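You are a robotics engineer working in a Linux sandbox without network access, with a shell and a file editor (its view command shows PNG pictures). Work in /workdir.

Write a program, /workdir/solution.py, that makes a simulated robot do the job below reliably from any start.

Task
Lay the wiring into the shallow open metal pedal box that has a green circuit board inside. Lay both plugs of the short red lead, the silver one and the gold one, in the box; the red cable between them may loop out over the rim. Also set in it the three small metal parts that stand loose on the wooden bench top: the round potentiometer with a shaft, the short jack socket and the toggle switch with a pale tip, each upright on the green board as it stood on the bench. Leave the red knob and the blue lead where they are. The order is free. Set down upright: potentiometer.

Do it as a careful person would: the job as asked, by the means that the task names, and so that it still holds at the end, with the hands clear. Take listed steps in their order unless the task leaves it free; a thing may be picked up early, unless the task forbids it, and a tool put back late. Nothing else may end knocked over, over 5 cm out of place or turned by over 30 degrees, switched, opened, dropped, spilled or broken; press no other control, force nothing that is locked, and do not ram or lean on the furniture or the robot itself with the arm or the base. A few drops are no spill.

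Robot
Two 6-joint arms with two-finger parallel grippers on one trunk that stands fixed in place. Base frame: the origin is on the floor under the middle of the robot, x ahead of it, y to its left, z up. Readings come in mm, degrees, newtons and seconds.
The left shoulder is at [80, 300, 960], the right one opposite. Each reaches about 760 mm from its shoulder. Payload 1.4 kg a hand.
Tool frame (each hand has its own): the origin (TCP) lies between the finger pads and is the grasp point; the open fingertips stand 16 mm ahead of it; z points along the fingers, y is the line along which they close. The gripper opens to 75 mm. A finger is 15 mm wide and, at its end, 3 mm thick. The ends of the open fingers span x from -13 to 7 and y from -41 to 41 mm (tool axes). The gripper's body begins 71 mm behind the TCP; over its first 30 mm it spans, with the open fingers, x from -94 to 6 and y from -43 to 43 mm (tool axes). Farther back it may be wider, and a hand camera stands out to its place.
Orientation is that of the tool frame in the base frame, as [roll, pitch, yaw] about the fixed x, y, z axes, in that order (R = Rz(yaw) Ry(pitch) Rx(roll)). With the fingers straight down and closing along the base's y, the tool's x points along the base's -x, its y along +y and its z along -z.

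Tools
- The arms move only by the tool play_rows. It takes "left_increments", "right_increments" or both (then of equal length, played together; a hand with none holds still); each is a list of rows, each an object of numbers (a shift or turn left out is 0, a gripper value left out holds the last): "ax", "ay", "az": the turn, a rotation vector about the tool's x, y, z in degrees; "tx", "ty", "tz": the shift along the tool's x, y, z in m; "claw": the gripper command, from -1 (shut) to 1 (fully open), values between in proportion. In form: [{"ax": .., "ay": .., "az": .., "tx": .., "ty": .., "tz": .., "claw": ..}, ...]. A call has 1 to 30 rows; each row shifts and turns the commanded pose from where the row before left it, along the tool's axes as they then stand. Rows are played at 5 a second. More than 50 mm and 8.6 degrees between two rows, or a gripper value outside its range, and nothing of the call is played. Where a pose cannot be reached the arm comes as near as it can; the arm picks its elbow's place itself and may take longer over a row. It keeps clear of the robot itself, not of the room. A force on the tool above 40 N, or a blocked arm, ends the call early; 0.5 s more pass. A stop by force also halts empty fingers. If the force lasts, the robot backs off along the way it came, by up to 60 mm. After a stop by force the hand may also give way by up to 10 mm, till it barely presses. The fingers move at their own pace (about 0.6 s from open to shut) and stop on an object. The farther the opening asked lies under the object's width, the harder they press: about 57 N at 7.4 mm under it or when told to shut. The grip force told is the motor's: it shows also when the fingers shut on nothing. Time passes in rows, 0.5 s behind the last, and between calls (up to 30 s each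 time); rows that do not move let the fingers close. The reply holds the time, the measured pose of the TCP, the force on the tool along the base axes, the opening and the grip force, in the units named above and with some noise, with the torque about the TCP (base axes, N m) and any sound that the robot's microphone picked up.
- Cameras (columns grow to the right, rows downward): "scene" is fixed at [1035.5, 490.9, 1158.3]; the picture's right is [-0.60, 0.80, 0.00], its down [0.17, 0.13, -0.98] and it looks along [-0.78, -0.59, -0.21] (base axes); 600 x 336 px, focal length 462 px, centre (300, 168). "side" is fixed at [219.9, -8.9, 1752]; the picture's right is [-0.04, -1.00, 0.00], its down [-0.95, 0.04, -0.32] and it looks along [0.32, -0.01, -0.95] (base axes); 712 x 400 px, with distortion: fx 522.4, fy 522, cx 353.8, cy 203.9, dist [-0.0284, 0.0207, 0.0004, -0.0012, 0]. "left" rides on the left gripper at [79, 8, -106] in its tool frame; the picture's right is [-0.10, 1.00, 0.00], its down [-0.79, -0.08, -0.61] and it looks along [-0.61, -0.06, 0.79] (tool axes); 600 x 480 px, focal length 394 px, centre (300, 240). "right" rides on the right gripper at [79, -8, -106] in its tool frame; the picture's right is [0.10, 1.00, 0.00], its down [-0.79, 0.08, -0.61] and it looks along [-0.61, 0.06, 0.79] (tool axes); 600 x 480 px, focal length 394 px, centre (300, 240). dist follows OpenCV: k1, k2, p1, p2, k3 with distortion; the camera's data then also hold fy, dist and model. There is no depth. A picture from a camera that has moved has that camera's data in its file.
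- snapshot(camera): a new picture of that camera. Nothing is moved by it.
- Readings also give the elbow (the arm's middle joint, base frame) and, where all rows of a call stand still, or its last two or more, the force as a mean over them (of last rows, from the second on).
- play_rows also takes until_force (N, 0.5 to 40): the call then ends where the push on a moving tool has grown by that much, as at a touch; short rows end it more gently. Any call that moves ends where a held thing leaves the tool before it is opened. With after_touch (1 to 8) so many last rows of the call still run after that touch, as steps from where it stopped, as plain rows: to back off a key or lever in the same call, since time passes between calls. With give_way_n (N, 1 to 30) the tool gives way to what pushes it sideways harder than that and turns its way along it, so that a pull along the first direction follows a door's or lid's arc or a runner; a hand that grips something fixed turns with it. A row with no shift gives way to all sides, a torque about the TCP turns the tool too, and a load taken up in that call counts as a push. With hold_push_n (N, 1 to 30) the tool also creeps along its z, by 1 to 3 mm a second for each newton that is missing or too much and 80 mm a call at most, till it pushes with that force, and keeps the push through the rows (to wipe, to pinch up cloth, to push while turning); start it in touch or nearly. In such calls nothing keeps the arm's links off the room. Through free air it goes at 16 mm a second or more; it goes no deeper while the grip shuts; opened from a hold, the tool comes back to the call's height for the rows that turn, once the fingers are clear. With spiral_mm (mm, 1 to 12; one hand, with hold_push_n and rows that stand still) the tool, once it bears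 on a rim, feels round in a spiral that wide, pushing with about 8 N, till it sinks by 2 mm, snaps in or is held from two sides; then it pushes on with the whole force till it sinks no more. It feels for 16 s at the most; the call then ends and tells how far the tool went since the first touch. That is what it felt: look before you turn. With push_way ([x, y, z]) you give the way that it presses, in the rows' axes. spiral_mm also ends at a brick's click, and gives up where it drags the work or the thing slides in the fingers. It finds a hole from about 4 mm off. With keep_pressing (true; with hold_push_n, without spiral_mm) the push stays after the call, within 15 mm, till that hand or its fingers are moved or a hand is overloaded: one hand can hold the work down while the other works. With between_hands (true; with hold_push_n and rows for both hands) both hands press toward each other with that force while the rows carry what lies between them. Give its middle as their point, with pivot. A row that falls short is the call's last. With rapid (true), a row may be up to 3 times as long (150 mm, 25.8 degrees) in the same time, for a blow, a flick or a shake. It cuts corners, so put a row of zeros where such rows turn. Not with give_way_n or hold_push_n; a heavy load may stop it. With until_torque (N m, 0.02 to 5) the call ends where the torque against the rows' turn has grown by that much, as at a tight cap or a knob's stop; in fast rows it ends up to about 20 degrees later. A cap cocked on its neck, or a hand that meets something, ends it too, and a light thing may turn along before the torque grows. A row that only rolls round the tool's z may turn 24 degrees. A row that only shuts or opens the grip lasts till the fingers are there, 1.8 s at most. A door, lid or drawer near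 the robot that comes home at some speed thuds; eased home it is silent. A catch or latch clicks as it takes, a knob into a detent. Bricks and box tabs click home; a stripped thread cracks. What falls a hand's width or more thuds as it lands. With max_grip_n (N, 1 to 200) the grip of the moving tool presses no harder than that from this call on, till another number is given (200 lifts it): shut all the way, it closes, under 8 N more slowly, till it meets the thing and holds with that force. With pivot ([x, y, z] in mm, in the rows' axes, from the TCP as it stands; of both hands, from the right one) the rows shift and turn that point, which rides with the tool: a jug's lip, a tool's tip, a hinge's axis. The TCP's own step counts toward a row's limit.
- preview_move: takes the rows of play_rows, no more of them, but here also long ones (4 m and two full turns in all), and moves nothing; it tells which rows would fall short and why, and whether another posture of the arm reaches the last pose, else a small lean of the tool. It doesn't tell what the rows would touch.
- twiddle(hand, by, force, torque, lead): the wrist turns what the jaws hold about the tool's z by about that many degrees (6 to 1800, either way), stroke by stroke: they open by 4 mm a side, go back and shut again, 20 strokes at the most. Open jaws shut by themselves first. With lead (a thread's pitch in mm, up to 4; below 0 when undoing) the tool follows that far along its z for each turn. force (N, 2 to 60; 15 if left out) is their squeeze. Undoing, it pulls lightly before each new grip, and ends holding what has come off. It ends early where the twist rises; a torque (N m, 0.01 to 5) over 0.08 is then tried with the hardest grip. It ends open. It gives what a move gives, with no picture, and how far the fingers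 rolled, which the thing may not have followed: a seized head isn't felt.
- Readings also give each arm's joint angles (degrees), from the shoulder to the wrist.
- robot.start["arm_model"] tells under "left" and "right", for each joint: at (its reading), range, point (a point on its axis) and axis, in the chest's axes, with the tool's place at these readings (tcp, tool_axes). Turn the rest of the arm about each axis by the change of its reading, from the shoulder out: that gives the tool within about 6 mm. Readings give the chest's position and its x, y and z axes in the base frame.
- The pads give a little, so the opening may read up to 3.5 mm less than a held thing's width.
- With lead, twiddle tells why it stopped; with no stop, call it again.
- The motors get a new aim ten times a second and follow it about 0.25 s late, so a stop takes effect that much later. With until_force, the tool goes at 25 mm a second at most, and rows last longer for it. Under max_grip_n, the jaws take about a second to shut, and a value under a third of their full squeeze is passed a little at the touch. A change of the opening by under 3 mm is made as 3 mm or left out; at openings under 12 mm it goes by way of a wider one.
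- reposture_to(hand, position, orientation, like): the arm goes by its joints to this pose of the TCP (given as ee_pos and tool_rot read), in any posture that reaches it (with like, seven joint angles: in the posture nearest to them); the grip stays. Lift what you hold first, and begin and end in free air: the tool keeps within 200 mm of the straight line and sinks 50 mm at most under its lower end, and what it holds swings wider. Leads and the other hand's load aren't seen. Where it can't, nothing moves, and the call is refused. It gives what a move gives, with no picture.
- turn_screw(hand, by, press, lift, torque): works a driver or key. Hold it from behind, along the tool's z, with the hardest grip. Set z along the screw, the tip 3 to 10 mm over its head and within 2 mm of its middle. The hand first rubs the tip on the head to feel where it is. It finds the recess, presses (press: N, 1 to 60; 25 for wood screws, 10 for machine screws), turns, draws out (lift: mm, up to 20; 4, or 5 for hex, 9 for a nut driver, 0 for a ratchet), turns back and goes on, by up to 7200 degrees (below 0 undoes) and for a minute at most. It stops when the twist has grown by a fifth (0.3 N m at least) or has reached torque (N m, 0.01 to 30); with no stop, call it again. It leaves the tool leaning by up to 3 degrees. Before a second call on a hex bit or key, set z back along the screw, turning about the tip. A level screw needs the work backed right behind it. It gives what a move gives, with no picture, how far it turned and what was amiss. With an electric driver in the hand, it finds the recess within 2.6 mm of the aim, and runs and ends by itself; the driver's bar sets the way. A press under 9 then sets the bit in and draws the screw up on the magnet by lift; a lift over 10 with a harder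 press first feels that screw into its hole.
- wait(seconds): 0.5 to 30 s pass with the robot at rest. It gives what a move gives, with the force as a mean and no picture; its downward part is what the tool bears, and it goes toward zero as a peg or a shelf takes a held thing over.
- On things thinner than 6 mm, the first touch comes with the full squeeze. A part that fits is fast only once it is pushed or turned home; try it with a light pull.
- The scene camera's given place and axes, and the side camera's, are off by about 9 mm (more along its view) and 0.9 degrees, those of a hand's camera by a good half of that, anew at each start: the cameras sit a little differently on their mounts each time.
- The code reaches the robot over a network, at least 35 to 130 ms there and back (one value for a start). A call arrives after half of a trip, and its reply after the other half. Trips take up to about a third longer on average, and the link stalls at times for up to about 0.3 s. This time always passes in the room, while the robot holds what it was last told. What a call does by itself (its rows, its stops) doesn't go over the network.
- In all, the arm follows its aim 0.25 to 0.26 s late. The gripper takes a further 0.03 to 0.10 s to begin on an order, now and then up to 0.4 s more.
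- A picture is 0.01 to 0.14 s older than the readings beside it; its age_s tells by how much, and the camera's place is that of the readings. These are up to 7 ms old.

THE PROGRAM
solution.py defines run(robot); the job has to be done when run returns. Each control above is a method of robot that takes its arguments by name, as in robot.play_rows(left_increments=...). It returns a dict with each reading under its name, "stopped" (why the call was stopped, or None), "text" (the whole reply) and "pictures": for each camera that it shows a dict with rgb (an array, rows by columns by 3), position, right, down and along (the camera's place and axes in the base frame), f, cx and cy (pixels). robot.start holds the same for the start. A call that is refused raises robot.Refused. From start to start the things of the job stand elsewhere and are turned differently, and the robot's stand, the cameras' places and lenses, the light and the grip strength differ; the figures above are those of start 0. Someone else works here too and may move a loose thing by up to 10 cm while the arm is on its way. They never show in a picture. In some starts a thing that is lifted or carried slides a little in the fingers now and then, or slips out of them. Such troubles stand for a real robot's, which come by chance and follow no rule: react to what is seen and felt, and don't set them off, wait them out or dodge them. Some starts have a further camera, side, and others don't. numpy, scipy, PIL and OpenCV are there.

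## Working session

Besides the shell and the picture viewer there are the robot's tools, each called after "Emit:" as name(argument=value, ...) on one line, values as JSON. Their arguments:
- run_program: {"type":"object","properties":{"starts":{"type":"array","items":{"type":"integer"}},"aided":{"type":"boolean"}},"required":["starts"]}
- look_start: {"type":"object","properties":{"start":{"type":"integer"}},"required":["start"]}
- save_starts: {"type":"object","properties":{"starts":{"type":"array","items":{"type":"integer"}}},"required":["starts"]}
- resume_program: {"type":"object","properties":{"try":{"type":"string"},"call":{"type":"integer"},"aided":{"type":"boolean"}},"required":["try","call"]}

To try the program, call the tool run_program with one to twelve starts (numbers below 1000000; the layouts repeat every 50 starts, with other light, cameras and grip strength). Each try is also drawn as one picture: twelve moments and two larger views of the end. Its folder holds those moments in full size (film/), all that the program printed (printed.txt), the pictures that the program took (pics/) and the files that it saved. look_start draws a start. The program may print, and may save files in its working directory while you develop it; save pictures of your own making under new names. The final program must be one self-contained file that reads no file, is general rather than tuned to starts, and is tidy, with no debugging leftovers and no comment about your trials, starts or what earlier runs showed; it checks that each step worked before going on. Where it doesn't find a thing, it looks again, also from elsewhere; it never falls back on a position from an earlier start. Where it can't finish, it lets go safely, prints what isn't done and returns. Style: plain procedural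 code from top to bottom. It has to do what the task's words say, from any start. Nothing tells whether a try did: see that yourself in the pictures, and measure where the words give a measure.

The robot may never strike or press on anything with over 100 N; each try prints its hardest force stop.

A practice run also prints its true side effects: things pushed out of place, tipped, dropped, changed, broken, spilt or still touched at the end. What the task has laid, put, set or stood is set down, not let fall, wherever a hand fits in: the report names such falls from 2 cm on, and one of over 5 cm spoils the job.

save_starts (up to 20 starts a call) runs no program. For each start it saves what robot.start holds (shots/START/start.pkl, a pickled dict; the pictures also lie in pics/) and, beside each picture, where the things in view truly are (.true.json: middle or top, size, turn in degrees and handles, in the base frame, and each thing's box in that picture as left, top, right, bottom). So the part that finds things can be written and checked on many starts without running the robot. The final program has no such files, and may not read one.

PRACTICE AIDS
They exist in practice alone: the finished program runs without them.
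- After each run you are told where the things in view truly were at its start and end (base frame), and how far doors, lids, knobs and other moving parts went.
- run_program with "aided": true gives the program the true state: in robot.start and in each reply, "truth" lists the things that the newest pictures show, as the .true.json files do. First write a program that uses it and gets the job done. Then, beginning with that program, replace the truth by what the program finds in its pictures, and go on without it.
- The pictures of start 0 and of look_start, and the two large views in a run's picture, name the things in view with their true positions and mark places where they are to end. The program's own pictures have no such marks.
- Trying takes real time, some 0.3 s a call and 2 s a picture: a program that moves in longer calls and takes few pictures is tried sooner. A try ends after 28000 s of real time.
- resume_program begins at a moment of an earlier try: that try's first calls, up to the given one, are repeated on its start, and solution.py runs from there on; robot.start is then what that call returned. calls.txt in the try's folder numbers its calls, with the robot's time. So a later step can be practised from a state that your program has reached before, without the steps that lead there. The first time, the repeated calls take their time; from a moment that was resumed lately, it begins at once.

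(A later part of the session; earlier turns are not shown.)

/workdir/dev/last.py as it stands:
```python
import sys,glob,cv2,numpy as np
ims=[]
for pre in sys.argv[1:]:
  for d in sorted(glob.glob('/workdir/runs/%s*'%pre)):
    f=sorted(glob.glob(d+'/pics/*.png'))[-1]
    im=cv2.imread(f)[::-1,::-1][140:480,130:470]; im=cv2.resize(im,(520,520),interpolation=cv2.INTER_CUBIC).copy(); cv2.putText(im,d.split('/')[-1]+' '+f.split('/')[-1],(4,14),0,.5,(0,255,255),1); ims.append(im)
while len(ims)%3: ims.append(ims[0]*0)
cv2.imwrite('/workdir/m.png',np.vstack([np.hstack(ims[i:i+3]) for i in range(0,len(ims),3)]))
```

View /workdir/m.png

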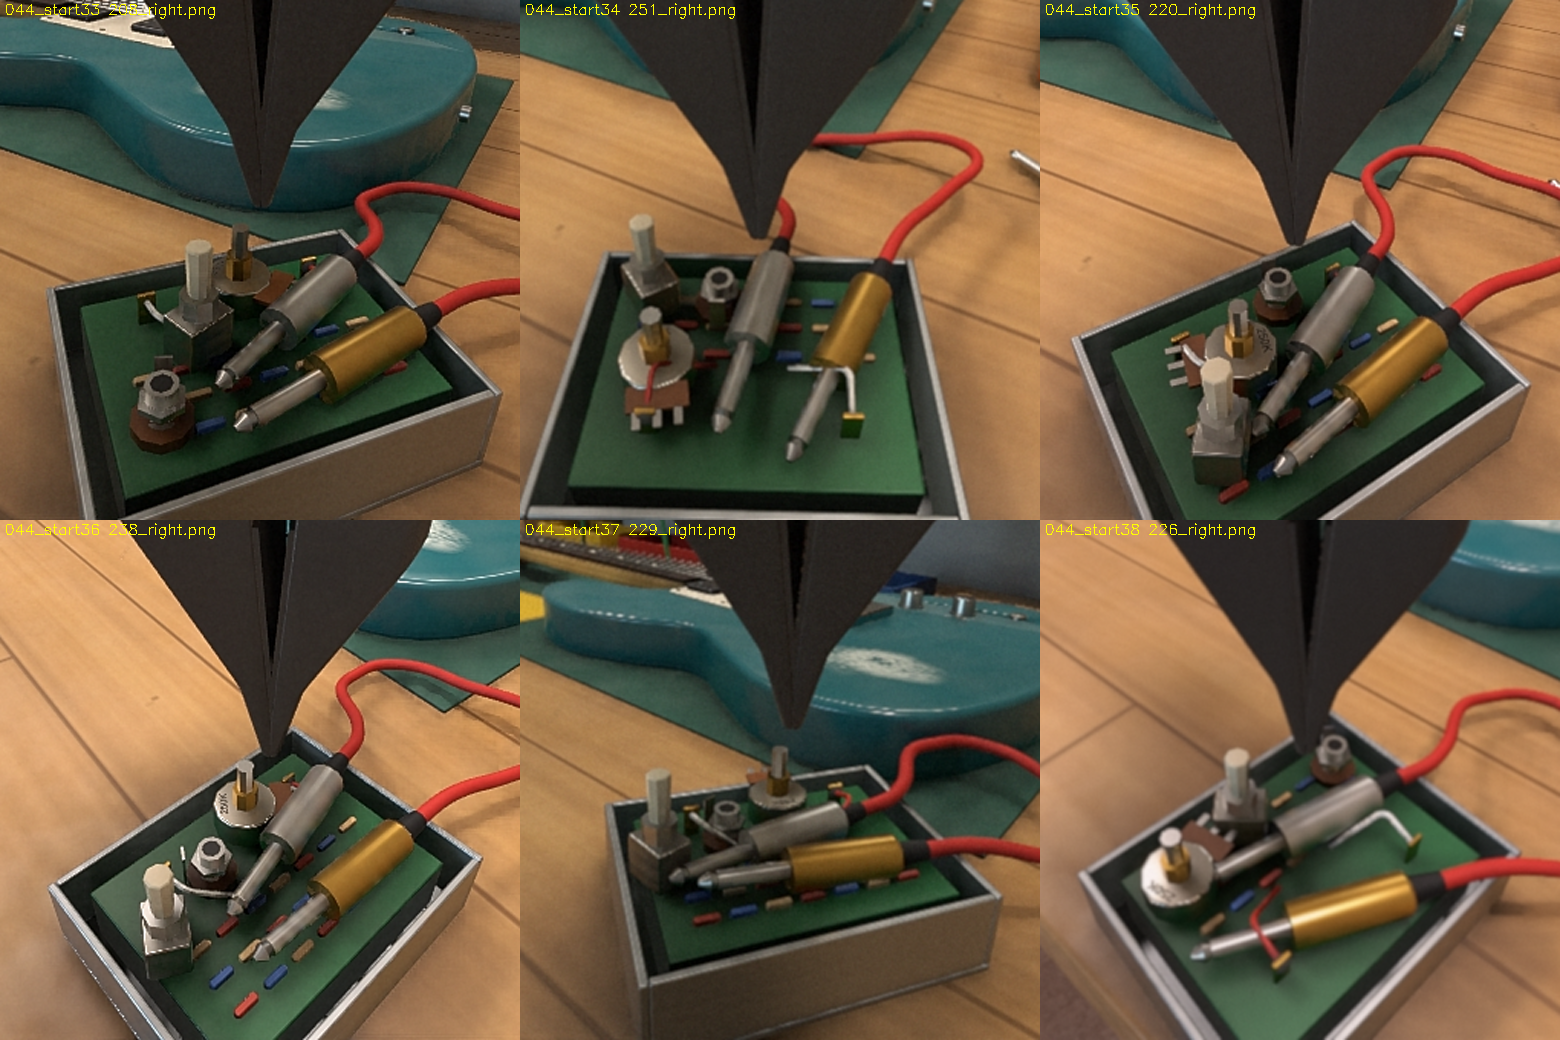

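Emit:
run_program(starts=[39,40,41,42,43,44])

```text
start 39: the program ran to its end; ended at 382 s after 237 calls; force stops 0; side effects: none; picture: runs/045_start39/film.png
truly, at the start (base frame, mm): red lead silver plug middle [513.0, -235.0, 867.0], turned -90.0 degrees; open pedal chassis middle [599.0, -89.0, 880.0], turned -26.0 degrees; red lead gold plug middle [513.0, -295.0, 867.0], turned 90.0 degrees; potentiometer middle [601.0, 99.0, 875.0], turned 41.0 degrees; spare jack middle [551.0, 216.0, 868.0], turned -163.0 degrees; spare toggle middle [679.0, 121.0, 880.0], turned -38.0 degrees; blue lead silver plug middle [513.0, -375.0, 867.0], turned -90.0 degrees; spare knob middle [520.0, 180.0, 867.0], turned 90.0 degrees; blue lead gold plug middle [513.0, -435.0, 867.0], turned 90.0 degrees; red lead middle [625.0, -259.0, 864.0]; blue lead middle [625.0, -399.0, 864.0]; rechargeable battery middle [550.0, -555.0, 889.0], turned -90.0 degrees; rechargeable battery middle [550.0, -585.0, 889.0], turned -90.0 degrees; battery holder middle [550.0, -600.0, 871.0], turned -90.0 degrees; guitar lead silver plug middle [731.0, -207.0, 867.0], turned 151.0 degrees; rechargeable battery middle [550.0, -615.0, 889.0], turned -90.0 degrees
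truly, at the end (base frame, mm): red lead silver plug middle [607.0, -76.0, 895.0], turned 85.0 degrees; open pedal chassis middle [599.0, -88.0, 880.0], turned -25.0 degrees; red lead gold plug middle [609.0, -102.0, 895.0], turned 71.0 degrees; potentiometer middle [577.0, -51.0, 903.0], turned 30.0 degrees; spare jack middle [599.0, -59.0, 896.0], turned 175.0 degrees; spare toggle middle [564.0, -79.0, 908.0], turned -60.0 degrees; blue lead silver plug middle [513.0, -375.0, 867.0], turned -90.0 degrees; blue lead gold plug middle [513.0, -435.0, 867.0], turned 90.0 degrees; spare knob middle [520.0, 180.0, 867.0], turned 90.0 degrees; rechargeable battery middle [550.0, -555.0, 889.0], turned -90.0 degrees; rechargeable battery middle [550.0, -585.0, 889.0], turned -90.0 degrees; blue lead middle [625.0, -399.0, 864.0]; battery holder middle [550.0, -600.0, 871.0], turned -90.0 degrees; rechargeable battery middle [550.0, -615.0, 889.0], turned -90.0 degrees; rechargeable battery middle [550.0, -645.0, 889.0], turned -90.0 degrees
truly, parts that move: guitar tone knob turns from 0 (shut) to 300 (open) degrees: 300 at the start, 300 to 300 on the way, 300 at the end; tuner power switch turns from -12 (shut) to 12 (open) degrees: -12 at the start, -12 to -12 on the way, -12 at the end; guitar volume knob turns from 0 (shut) to 300 (open) degrees: 300 at the start, 300 to 300 on the way, 300 at the end
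The jack is in the box.
The potentiometer is in the box.
The toggle is in the box.
The silver plug is in the box.
The gold plug is in the box.

start 40: the simulator could not run this start; take another

start 41: the program ran to its end; ended at 325 s after 199 calls; force stops 0; side effects: none; picture: runs/045_start41/film.png
truly, at the start (base frame, mm): red lead silver plug middle [463.0, -235.0, 867.0], turned -90.0 degrees; open pedal chassis middle [458.0, -90.0, 880.0], turned 97.0 degrees; red lead gold plug middle [463.0, -295.0, 867.0], turned 90.0 degrees; potentiometer middle [576.0, -21.0, 875.0], turned 75.0 degrees; spare jack middle [545.0, 25.0, 868.0], turned 122.0 degrees; spare toggle middle [608.0, -61.0, 880.0], turned 135.0 degrees; blue lead silver plug middle [463.0, -375.0, 867.0], turned -90.0 degrees; spare knob middle [470.0, 180.0, 867.0], turned 90.0 degrees; blue lead gold plug middle [463.0, -435.0, 867.0], turned 90.0 degrees; red lead middle [575.0, -259.0, 864.0]; blue lead middle [575.0, -399.0, 864.0]; rechargeable battery middle [500.0, -555.0, 889.0], turned -90.0 degrees; guitar lead silver plug middle [681.0, -207.0, 867.0], turned 151.0 degrees; rechargeable battery middle [500.0, -585.0, 889.0], turned -90.0 degrees; battery holder middle [500.0, -600.0, 871.0], turned -90.0 degrees; rechargeable battery middle [500.0, -615.0, 889.0], turned -90.0 degrees
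truly, at the end (base frame, mm): red lead silver plug middle [452.0, -96.0, 896.0], turned 74.0 degrees; open pedal chassis middle [458.0, -90.0, 880.0], turned 97.0 degrees; red lead gold plug middle [447.0, -118.0, 896.0], turned 63.0 degrees; potentiometer middle [455.0, -57.0, 903.0], turned 67.0 degrees; spare jack middle [480.0, -76.0, 896.0], turned 102.0 degrees; spare toggle middle [429.0, -55.0, 908.0], turned 142.0 degrees; blue lead silver plug middle [463.0, -375.0, 867.0], turned -90.0 degrees; blue lead gold plug middle [463.0, -435.0, 867.0], turned 90.0 degrees; spare knob middle [470.0, 180.0, 867.0], turned 90.0 degrees; rechargeable battery middle [500.0, -555.0, 889.0], turned -90.0 degrees; blue lead middle [575.0, -399.0, 864.0]; rechargeable battery middle [500.0, -585.0, 889.0], turned -90.0 degrees; battery holder middle [500.0, -600.0, 871.0], turned -90.0 degrees; rechargeable battery middle [500.0, -615.0, 889.0], turned -90.0 degrees; rechargeable battery middle [500.0, -645.0, 889.0], turned -90.0 degrees; red lead middle [555.0, -137.0, 888.0]
truly, parts that move: tuner power switch turns from -12 (shut) to 12 (open) degrees: -12 at the start, -12 to -12 on the way, -12 at the end; guitar tone knob turns from 0 (shut) to 300 (open) degrees: 300 at the start, 300 to 300 on the way, 300 at the end; guitar volume knob turns from 0 (shut) to 300 (open) degrees: 300 at the start, 300 to 300 on the way, 300 at the end
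The jack is in the box.
The potentiometer is in the box.
The toggle is in the box.
The silver plug is in the box.
The gold plug is in the box.

start 42: the program ran to its end; ended at 315 s after 188 calls; force stops 0; side effects: none; picture: runs/045_start42/film.png
truly, at the start (base frame, mm): red lead silver plug middle [463.0, -185.0, 867.0], turned -90.0 degrees; open pedal chassis middle [523.0, -13.0, 880.0], turned -122.0 degrees; red lead gold plug middle [463.0, -245.0, 867.0], turned 90.0 degrees; potentiometer middle [572.0, 135.0, 875.0], turned -158.0 degrees; spare jack middle [596.0, 196.0, 868.0], turned -153.0 degrees; spare toggle middle [523.0, 115.0, 880.0], turned -127.0 degrees; blue lead silver plug middle [463.0, -325.0, 867.0], turned -90.0 degrees; spare knob middle [470.0, 230.0, 867.0], turned 90.0 degrees; blue lead gold plug middle [463.0, -385.0, 867.0], turned 90.0 degrees; blue lead middle [575.0, -349.0, 864.0]; red lead middle [575.0, -209.0, 864.0]; rechargeable battery middle [500.0, -505.0, 889.0], turned -90.0 degrees; rechargeable battery middle [500.0, -535.0, 889.0], turned -90.0 degrees; battery holder middle [500.0, -550.0, 871.0], turned -90.0 degrees; rechargeable battery middle [500.0, -565.0, 889.0], turned -90.0 degrees; rechargeable battery middle [500.0, -595.0, 889.0], turned -90.0 degrees
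truly, at the end (base frame, mm): red lead silver plug middle [516.0, -15.0, 896.0], turned 96.0 degrees; open pedal chassis middle [523.0, -13.0, 880.0], turned -122.0 degrees; red lead gold plug middle [504.0, -44.0, 896.0], turned 44.0 degrees; potentiometer middle [508.0, 7.0, 903.0], turned 174.0 degrees; spare jack middle [567.0, 4.0, 896.0], turned -174.0 degrees; spare toggle middle [540.0, 15.0, 908.0], turned -126.0 degrees; blue lead gold plug middle [463.0, -385.0, 867.0], turned 90.0 degrees; blue lead silver plug middle [463.0, -325.0, 867.0], turned -90.0 degrees; spare knob middle [470.0, 230.0, 867.0], turned 90.0 degrees; rechargeable battery middle [500.0, -505.0, 889.0], turned -90.0 degrees; rechargeable battery middle [500.0, -535.0, 889.0], turned -90.0 degrees; battery holder middle [500.0, -550.0, 871.0], turned -90.0 degrees; rechargeable battery middle [500.0, -565.0, 889.0], turned -90.0 degrees; blue lead middle [575.0, -349.0, 864.0]; rechargeable battery middle [500.0, -595.0, 889.0], turned -90.0 degrees; battery tester middle [680.0, -500.0, 901.0], turned -90.0 degrees
truly, parts that move: tuner power switch turns from -12 (shut) to 12 (open) degrees: -12 at the start, -12 to -12 on the way, -12 at the end
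The jack is in the box.
The potentiometer is in the box.
The toggle is in the box.
The silver plug is in the box.
The gold plug is in the box.

start 43: the program ran to its end; ended at 306 s after 188 calls; force stops 0; side effects: none; picture: runs/045_start43/film.png
truly, at the start (base frame, mm): red lead silver plug middle [463.0, -185.0, 867.0], turned -90.0 degrees; open pedal chassis middle [473.0, -72.0, 880.0], turned 33.0 degrees; red lead gold plug middle [463.0, -245.0, 867.0], turned 90.0 degrees; potentiometer middle [565.0, 102.0, 875.0], turned -56.0 degrees; spare jack middle [513.0, 47.0, 868.0], turned 3.0 degrees; spare toggle middle [634.0, 79.0, 880.0], turned -48.0 degrees; blue lead silver plug middle [463.0, -325.0, 867.0], turned -90.0 degrees; spare knob middle [470.0, 230.0, 867.0], turned 90.0 degrees; blue lead gold plug middle [463.0, -385.0, 867.0], turned 90.0 degrees; blue lead middle [575.0, -349.0, 864.0]; red lead middle [575.0, -209.0, 864.0]; rechargeable battery middle [500.0, -505.0, 889.0], turned -90.0 degrees; rechargeable battery middle [500.0, -535.0, 889.0], turned -90.0 degrees; battery holder middle [500.0, -550.0, 871.0], turned -90.0 degrees; rechargeable battery middle [500.0, -565.0, 889.0], turned -90.0 degrees; guitar lead silver plug middle [681.0, -157.0, 867.0], turned 151.0 degrees
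truly, at the end (base frame, mm): red lead silver plug middle [477.0, -57.0, 895.0], turned 106.0 degrees; open pedal chassis middle [473.0, -72.0, 880.0], turned 33.0 degrees; red lead gold plug middle [473.0, -90.0, 896.0], turned 86.0 degrees; potentiometer middle [490.0, -30.0, 903.0], turned -62.0 degrees; spare jack middle [464.0, -45.0, 896.0], turned -8.0 degrees; spare toggle middle [432.0, -71.0, 908.0], turned -68.0 degrees; blue lead gold plug middle [463.0, -385.0, 867.0], turned 90.0 degrees; blue lead silver plug middle [463.0, -325.0, 867.0], turned -90.0 degrees; spare knob middle [470.0, 230.0, 867.0], turned 90.0 degrees; rechargeable battery middle [500.0, -505.0, 889.0], turned -90.0 degrees; rechargeable battery middle [500.0, -535.0, 889.0], turned -90.0 degrees; battery holder middle [500.0, -550.0, 871.0], turned -90.0 degrees; rechargeable battery middle [500.0, -565.0, 889.0], turned -90.0 degrees; blue lead middle [575.0, -349.0, 864.0]; rechargeable battery middle [500.0, -595.0, 889.0], turned -90.0 degrees; battery tester middle [680.0, -500.0, 901.0], turned -90.0 degrees
truly, parts that move: tuner power switch turns from -12 (shut) to 12 (open) degrees: -12 at the start, -12 to -12 on the way, -12 at the end; guitar volume knob turns from 0 (shut) to 300 (open) degrees: 300 at the start, 300 to 300 on the way, 300 at the end; guitar tone knob turns from 0 (shut) to 300 (open) degrees: 300 at the start, 300 to 300 on the way, 300 at the end
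The jack is in the box.
The potentiometer is in the box.
The toggle is in the box.
The silver plug is in the box.
The gold plug is in the box.

start 44: the program ran to its end; ended at 321 s after 185 calls; force stops 0; side effects: none; picture: runs/045_start44/film.png
truly, at the start (base frame, mm): red lead silver plug middle [463.0, -135.0, 867.0], turned -90.0 degrees; open pedal chassis middle [487.0, 7.0, 880.0], turned -21.0 degrees; red lead gold plug middle [463.0, -195.0, 867.0], turned 90.0 degrees; potentiometer middle [420.0, 103.0, 875.0], turned -41.0 degrees; spare jack middle [580.0, 117.0, 868.0], turned 40.0 degrees; spare toggle middle [598.0, 228.0, 880.0], turned 100.0 degrees; spare knob middle [470.0, 280.0, 867.0], turned 90.0 degrees; blue lead silver plug middle [463.0, -275.0, 867.0], turned -90.0 degrees; blue lead gold plug middle [463.0, -335.0, 867.0], turned 90.0 degrees; blue lead middle [575.0, -299.0, 864.0]; rechargeable battery middle [500.0, -455.0, 889.0], turned -90.0 degrees; rechargeable battery middle [500.0, -485.0, 889.0], turned -90.0 degrees; battery holder middle [500.0, -500.0, 871.0], turned -90.0 degrees; red lead middle [575.0, -159.0, 864.0]; rechargeable battery middle [500.0, -515.0, 889.0], turned -90.0 degrees; rechargeable battery middle [500.0, -545.0, 889.0], turned -90.0 degrees
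truly, at the end (base frame, mm): red lead silver plug middle [504.0, 20.0, 896.0], turned 105.0 degrees; open pedal chassis middle [487.0, 7.0, 880.0], turned -21.0 degrees; red lead gold plug middle [503.0, -6.0, 897.0], turned 80.0 degrees; potentiometer middle [453.0, 18.0, 903.0], turned -52.0 degrees; spare jack middle [485.0, 37.0, 896.0], turned 24.0 degrees; spare toggle middle [460.0, 46.0, 908.0], turned 77.0 degrees; blue lead gold plug middle [463.0, -335.0, 867.0], turned 90.0 degrees; blue lead silver plug middle [463.0, -275.0, 867.0], turned -90.0 degrees; spare knob middle [470.0, 280.0, 867.0], turned 90.0 degrees; rechargeable battery middle [500.0, -455.0, 889.0], turned -90.0 degrees; rechargeable battery middle [500.0, -485.0, 889.0], turned -90.0 degrees; rechargeable battery middle [500.0, -515.0, 889.0], turned -90.0 degrees; battery holder middle [500.0, -500.0, 871.0], turned -90.0 degrees; rechargeable battery middle [500.0, -545.0, 889.0], turned -90.0 degrees; blue lead middle [575.0, -299.0, 864.0]; guitar pickup middle [490.0, -670.0, 869.0], turned -100.0 degrees
truly, parts that move: tuner power switch turns from -12 (shut) to 12 (open) degrees: -12 at the start, -12 to -12 on the way, -12 at the end; guitar volume knob turns from 0 (shut) to 300 (open) degrees: 300 at the start, 300 to 300 on the way, 300 at the end; guitar tone knob turns from 0 (shut) to 300 (open) degrees: 300 at the start, 300 to 300 on the way, 300 at the end
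The jack is in the box.
The potentiometer is in the box.
The toggle is in the box.
The silver plug is in the box.
The gold plug is in the box.
```

```bash
cd /workdir && python dev/last.py 045 2>&1 | tail -60; wc -l solution.py; md5sum solution.py
```

```text
1317 solution.py
1759b1e1389bc0036ad2a380124c78fa  solution.py
```

View /workdir/m.png

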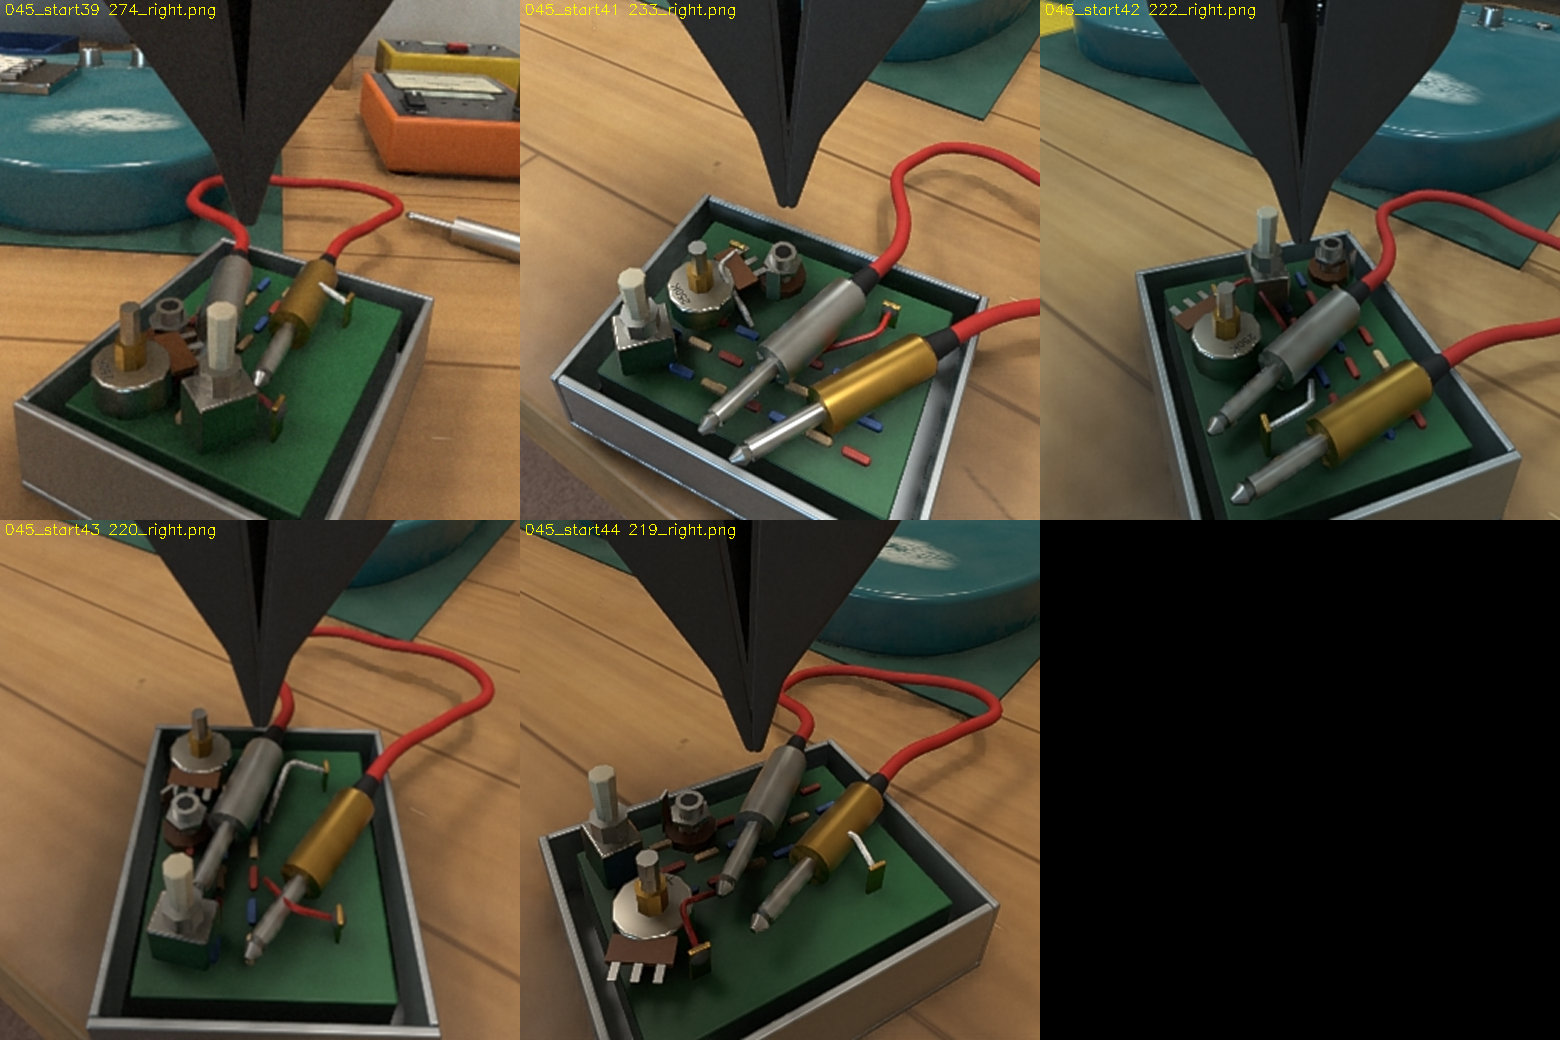

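Emit:
run_program(starts=[45,46,47,48,49])

```text
start 45: the program ran to its end; ended at 318 s after 184 calls; force stops 0; side effects: none; picture: runs/046_start45/film.png
truly, at the start (base frame, mm): red lead silver plug middle [463.0, -185.0, 867.0], turned -90.0 degrees; open pedal chassis middle [554.0, -22.0, 880.0], turned 96.0 degrees; red lead gold plug middle [463.0, -245.0, 867.0], turned 90.0 degrees; potentiometer middle [447.0, -19.0, 875.0], turned 167.0 degrees; spare jack middle [493.0, 268.0, 868.0], turned 142.0 degrees; spare toggle middle [498.0, 165.0, 880.0], turned -40.0 degrees; blue lead silver plug middle [463.0, -325.0, 867.0], turned -90.0 degrees; spare knob middle [470.0, 230.0, 867.0], turned 90.0 degrees; blue lead gold plug middle [463.0, -385.0, 867.0], turned 90.0 degrees; blue lead middle [575.0, -349.0, 864.0]; red lead middle [575.0, -209.0, 864.0]; rechargeable battery middle [500.0, -505.0, 889.0], turned -90.0 degrees; rechargeable battery middle [500.0, -535.0, 889.0], turned -90.0 degrees; battery holder middle [500.0, -550.0, 871.0], turned -90.0 degrees; rechargeable battery middle [500.0, -565.0, 889.0], turned -90.0 degrees; guitar lead silver plug middle [681.0, -157.0, 867.0], turned 151.0 degrees
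truly, at the end (base frame, mm): red lead silver plug middle [548.0, -25.0, 896.0], turned 81.0 degrees; open pedal chassis middle [554.0, -22.0, 880.0], turned 96.0 degrees; red lead gold plug middle [541.0, -52.0, 896.0], turned 65.0 degrees; potentiometer middle [551.0, 11.0, 903.0], turned 174.0 degrees; spare jack middle [576.0, -10.0, 896.0], turned 103.0 degrees; spare toggle middle [521.0, 14.0, 908.0], turned -55.0 degrees; blue lead gold plug middle [463.0, -385.0, 867.0], turned 90.0 degrees; blue lead silver plug middle [463.0, -325.0, 867.0], turned -90.0 degrees; spare knob middle [470.0, 230.0, 867.0], turned 90.0 degrees; rechargeable battery middle [500.0, -505.0, 889.0], turned -90.0 degrees; rechargeable battery middle [500.0, -535.0, 889.0], turned -90.0 degrees; battery holder middle [500.0, -550.0, 871.0], turned -90.0 degrees; rechargeable battery middle [500.0, -565.0, 889.0], turned -90.0 degrees; blue lead middle [575.0, -349.0, 864.0]; rechargeable battery middle [500.0, -595.0, 889.0], turned -90.0 degrees; battery tester middle [680.0, -500.0, 901.0], turned -90.0 degrees
truly, parts that move: tuner power switch turns from -12 (shut) to 12 (open) degrees: -12 at the start, -12 to -12 on the way, -12 at the end; guitar tone knob turns from 0 (shut) to 300 (open) degrees: 300 at the start, 300 to 300 on the way, 300 at the end
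The jack is in the box.
The potentiometer is in the box.
The toggle is in the box.
The silver plug is in the box.
The gold plug is in the box.

start 46: the program ran to its end; ended at 340 s after 215 calls; force stops 0; side effects: none; picture: runs/046_start46/film.png
truly, at the start (base frame, mm): red lead silver plug middle [463.0, -235.0, 867.0], turned -90.0 degrees; open pedal chassis middle [529.0, -125.0, 880.0], turned -100.0 degrees; red lead gold plug middle [463.0, -295.0, 867.0], turned 90.0 degrees; potentiometer middle [533.0, 90.0, 875.0], turned -126.0 degrees; spare jack middle [517.0, -26.0, 868.0], turned -124.0 degrees; spare toggle middle [555.0, 138.0, 880.0], turned -57.0 degrees; blue lead silver plug middle [463.0, -375.0, 867.0], turned -90.0 degrees; spare knob middle [470.0, 180.0, 867.0], turned 90.0 degrees; blue lead gold plug middle [463.0, -435.0, 867.0], turned 90.0 degrees; red lead middle [575.0, -259.0, 864.0]; blue lead middle [575.0, -399.0, 864.0]; rechargeable battery middle [500.0, -555.0, 889.0], turned -90.0 degrees; guitar lead silver plug middle [681.0, -207.0, 867.0], turned 151.0 degrees; rechargeable battery middle [500.0, -585.0, 889.0], turned -90.0 degrees; battery holder middle [500.0, -600.0, 871.0], turned -90.0 degrees; rechargeable battery middle [500.0, -615.0, 889.0], turned -90.0 degrees
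truly, at the end (base frame, mm): red lead silver plug middle [530.0, -131.0, 896.0], turned 84.0 degrees; open pedal chassis middle [529.0, -125.0, 880.0], turned -100.0 degrees; red lead gold plug middle [522.0, -162.0, 896.0], turned 70.0 degrees; potentiometer middle [500.0, -99.0, 903.0], turned -110.0 degrees; spare jack middle [531.0, -90.0, 896.0], turned -107.0 degrees; spare toggle middle [558.0, -94.0, 908.0], turned -77.0 degrees; blue lead silver plug middle [463.0, -375.0, 867.0], turned -90.0 degrees; blue lead gold plug middle [463.0, -435.0, 867.0], turned 90.0 degrees; spare knob middle [470.0, 180.0, 867.0], turned 90.0 degrees; rechargeable battery middle [500.0, -555.0, 889.0], turned -90.0 degrees; blue lead middle [575.0, -399.0, 864.0]; rechargeable battery middle [500.0, -585.0, 889.0], turned -90.0 degrees; battery holder middle [500.0, -600.0, 871.0], turned -90.0 degrees; rechargeable battery middle [500.0, -615.0, 889.0], turned -90.0 degrees; rechargeable battery middle [500.0, -645.0, 889.0], turned -90.0 degrees; red lead middle [635.0, -157.0, 883.0]
truly, parts that move: tuner power switch turns from -12 (shut) to 12 (open) degrees: -12 at the start, -12 to -12 on the way, -12 at the end
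The jack is in the box.
The potentiometer is in the box.
The toggle is in the box.
The silver plug is in the box.
The gold plug is in the box.

start 47: the simulator could not run this start; take another

start 48: the program ran to its end; ended at 430 s after 277 calls; force stops 0; side effects: none; picture: runs/046_start48/film.png
truly, at the start (base frame, mm): red lead silver plug middle [513.0, -135.0, 867.0], turned -90.0 degrees; open pedal chassis middle [616.0, 27.0, 880.0], turned 149.0 degrees; red lead gold plug middle [513.0, -195.0, 867.0], turned 90.0 degrees; potentiometer middle [481.0, 220.0, 875.0], turned -120.0 degrees; spare jack middle [619.0, 270.0, 868.0], turned -99.0 degrees; spare toggle middle [655.0, 273.0, 880.0], turned -96.0 degrees; blue lead silver plug middle [513.0, -275.0, 867.0], turned -90.0 degrees; blue lead gold plug middle [513.0, -335.0, 867.0], turned 90.0 degrees; spare knob middle [520.0, 280.0, 867.0], turned 90.0 degrees; blue lead middle [625.0, -299.0, 864.0]; red lead middle [625.0, -159.0, 864.0]; guitar lead silver plug middle [731.0, -107.0, 867.0], turned 151.0 degrees; top blue cabinet drawer middle [648.0, -300.0, 537.0], slid to 0.0 (shut 0.0, open 315.0)
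truly, at the end (base frame, mm): red lead silver plug middle [607.0, 27.0, 896.0], turned -151.0 degrees; open pedal chassis middle [616.0, 27.0, 880.0], turned 149.0 degrees; red lead gold plug middle [625.0, 6.0, 896.0], turned -162.0 degrees; potentiometer middle [618.0, 59.0, 903.0], turned -133.0 degrees; spare jack middle [585.0, 50.0, 896.0], turned -67.0 degrees; spare toggle middle [571.0, 27.0, 908.0], turned -120.0 degrees; blue lead gold plug middle [513.0, -335.0, 867.0], turned 90.0 degrees; blue lead silver plug middle [513.0, -275.0, 867.0], turned -90.0 degrees; rechargeable battery middle [550.0, -455.0, 889.0], turned -90.0 degrees; spare knob middle [520.0, 280.0, 867.0], turned 90.0 degrees; rechargeable battery middle [550.0, -485.0, 889.0], turned -90.0 degrees; rechargeable battery middle [550.0, -515.0, 889.0], turned -90.0 degrees; battery holder middle [550.0, -500.0, 871.0], turned -90.0 degrees; rechargeable battery middle [550.0, -545.0, 889.0], turned -90.0 degrees; blue lead middle [625.0, -299.0, 864.0]; guitar pickup middle [540.0, -670.0, 869.0], turned -100.0 degrees
truly, parts that move: top blue cabinet drawer slides from 0 (shut) to 315 (open) mm: 0 at the start, 0 to 0 on the way, 0 at the end; tuner power switch turns from -12 (shut) to 12 (open) degrees: -12 at the start, -12 to -12 on the way, -12 at the end; guitar volume knob turns from 0 (shut) to 300 (open) degrees: 300 at the start, 300 to 300 on the way, 300 at the end; guitar sixth string slides from 0 (shut) to 3 (open) mm: -0 at the start, -0 to -0 on the way, -0 at the end; guitar fifth string slides from 0 (shut) to 3 (open) mm: -0 at the start, -0 to -0 on the way, -0 at the end; guitar fourth string slides from 0 (shut) to 3 (open) mm: -0 at the start, -0 to -0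 on the way, -0 at the end; guitar tone knob turns from 0 (shut) to 300 (open) degrees: 300 at the start, 300 to 300 on the way, 300 at the end; battery tester contact arm turns from 0 (shut) to 110 (open) degrees: -0 at the start, -0 to -0 on the way, -0 at the end
Trouble: the fingers got no proper hold of the jack
The jack is in the box.
The potentiometer is in the box.
The toggle is in the box.
The silver plug is in the box.
The gold plug is in the box.

start 49: the program ran to its end; ended at 319 s after 189 calls; force stops 0; side effects: none; picture: runs/046_start49/film.png
truly, at the start (base frame, mm): red lead silver plug middle [413.0, -135.0, 867.0], turned -90.0 degrees; open pedal chassis middle [423.0, 83.0, 880.0], turned -148.0 degrees; red lead gold plug middle [413.0, -195.0, 867.0], turned 90.0 degrees; potentiometer middle [489.0, 255.0, 875.0], turned 109.0 degrees; spare jack middle [587.0, 150.0, 868.0], turned -43.0 degrees; spare toggle middle [413.0, 196.0, 880.0], turned 135.0 degrees; spare knob middle [420.0, 280.0, 867.0], turned 90.0 degrees; blue lead silver plug middle [413.0, -275.0, 867.0], turned -90.0 degrees; blue lead gold plug middle [413.0, -335.0, 867.0], turned 90.0 degrees; rechargeable battery middle [450.0, -455.0, 889.0], turned -90.0 degrees; blue lead middle [525.0, -299.0, 864.0]; battery holder middle [450.0, -500.0, 871.0], turned -90.0 degrees; red lead middle [525.0, -159.0, 864.0]; battery tester middle [630.0, -450.0, 901.0], turned -90.0 degrees; guitar lead silver plug middle [631.0, -107.0, 867.0], turned 151.0 degrees; electric guitar middle [788.0, 524.0, 888.0], turned -90.0 degrees
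truly, at the end (base frame, mm): red lead silver plug middle [413.0, 80.0, 895.0], turned -90.0 degrees; open pedal chassis middle [423.0, 83.0, 880.0], turned -148.0 degrees; red lead gold plug middle [403.0, 61.0, 896.0], turned -93.0 degrees; potentiometer middle [416.0, 107.0, 903.0], turned 84.0 degrees; spare jack middle [465.0, 88.0, 896.0], turned -56.0 degrees; spare toggle middle [452.0, 107.0, 908.0], turned 127.0 degrees; blue lead gold plug middle [413.0, -335.0, 867.0], turned 90.0 degrees; spare knob middle [420.0, 280.0, 867.0], turned 90.0 degrees; blue lead silver plug middle [413.0, -275.0, 867.0], turned -90.0 degrees; rechargeable battery middle [450.0, -455.0, 889.0], turned -90.0 degrees; rechargeable battery middle [450.0, -485.0, 889.0], turned -90.0 degrees; rechargeable battery middle [450.0, -515.0, 889.0], turned -90.0 degrees; battery holder middle [450.0, -500.0, 871.0], turned -90.0 degrees; rechargeable battery middle [450.0, -545.0, 889.0], turned -90.0 degrees; blue lead middle [525.0, -299.0, 864.0]; guitar pickup middle [440.0, -670.0, 869.0], turned -100.0 degrees
truly, parts that move: top blue cabinet drawer slides from 0 (shut) to 315 (open) mm: 0 at the start, 0 to 0 on the way, 0 at the end; tuner power switch turns from -12 (shut) to 12 (open) degrees: -12 at the start, -12 to -12 on the way, -12 at the end; battery tester contact arm turns from 0 (shut) to 110 (open) degrees: -0 at the start, -0 to -0 on the way, -0 at the end; guitar sixth string slides from 0 (shut) to 3 (open) mm: -0 at the start, -0 to -0 on the way, -0 at the end; guitar volume knob turns from 0 (shut) to 300 (open) degrees: 300 at the start, 300 to 300 on the way, 300 at the end; guitar tone knob turns from 0 (shut) to 300 (open) degrees: 300 at the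 start, 300 to 300 on the way, 300 at the end
The jack is in the box.
The potentiometer is in the box.
The toggle is in the box.
The silver plug is in the box.
The gold plug is in the box.
```

```bash
cd /workdir && python dev/last.py 046 2>&1 | tail; ls runs/046_start45; grep -c . solution.py; grep -n -i -E "truth|open\(|pickle|start ?[0-9]|debug|trial" solution.py | head
```

```text
calls.txt
film
film.png
pics
printed.txt
solution.py
1075
```

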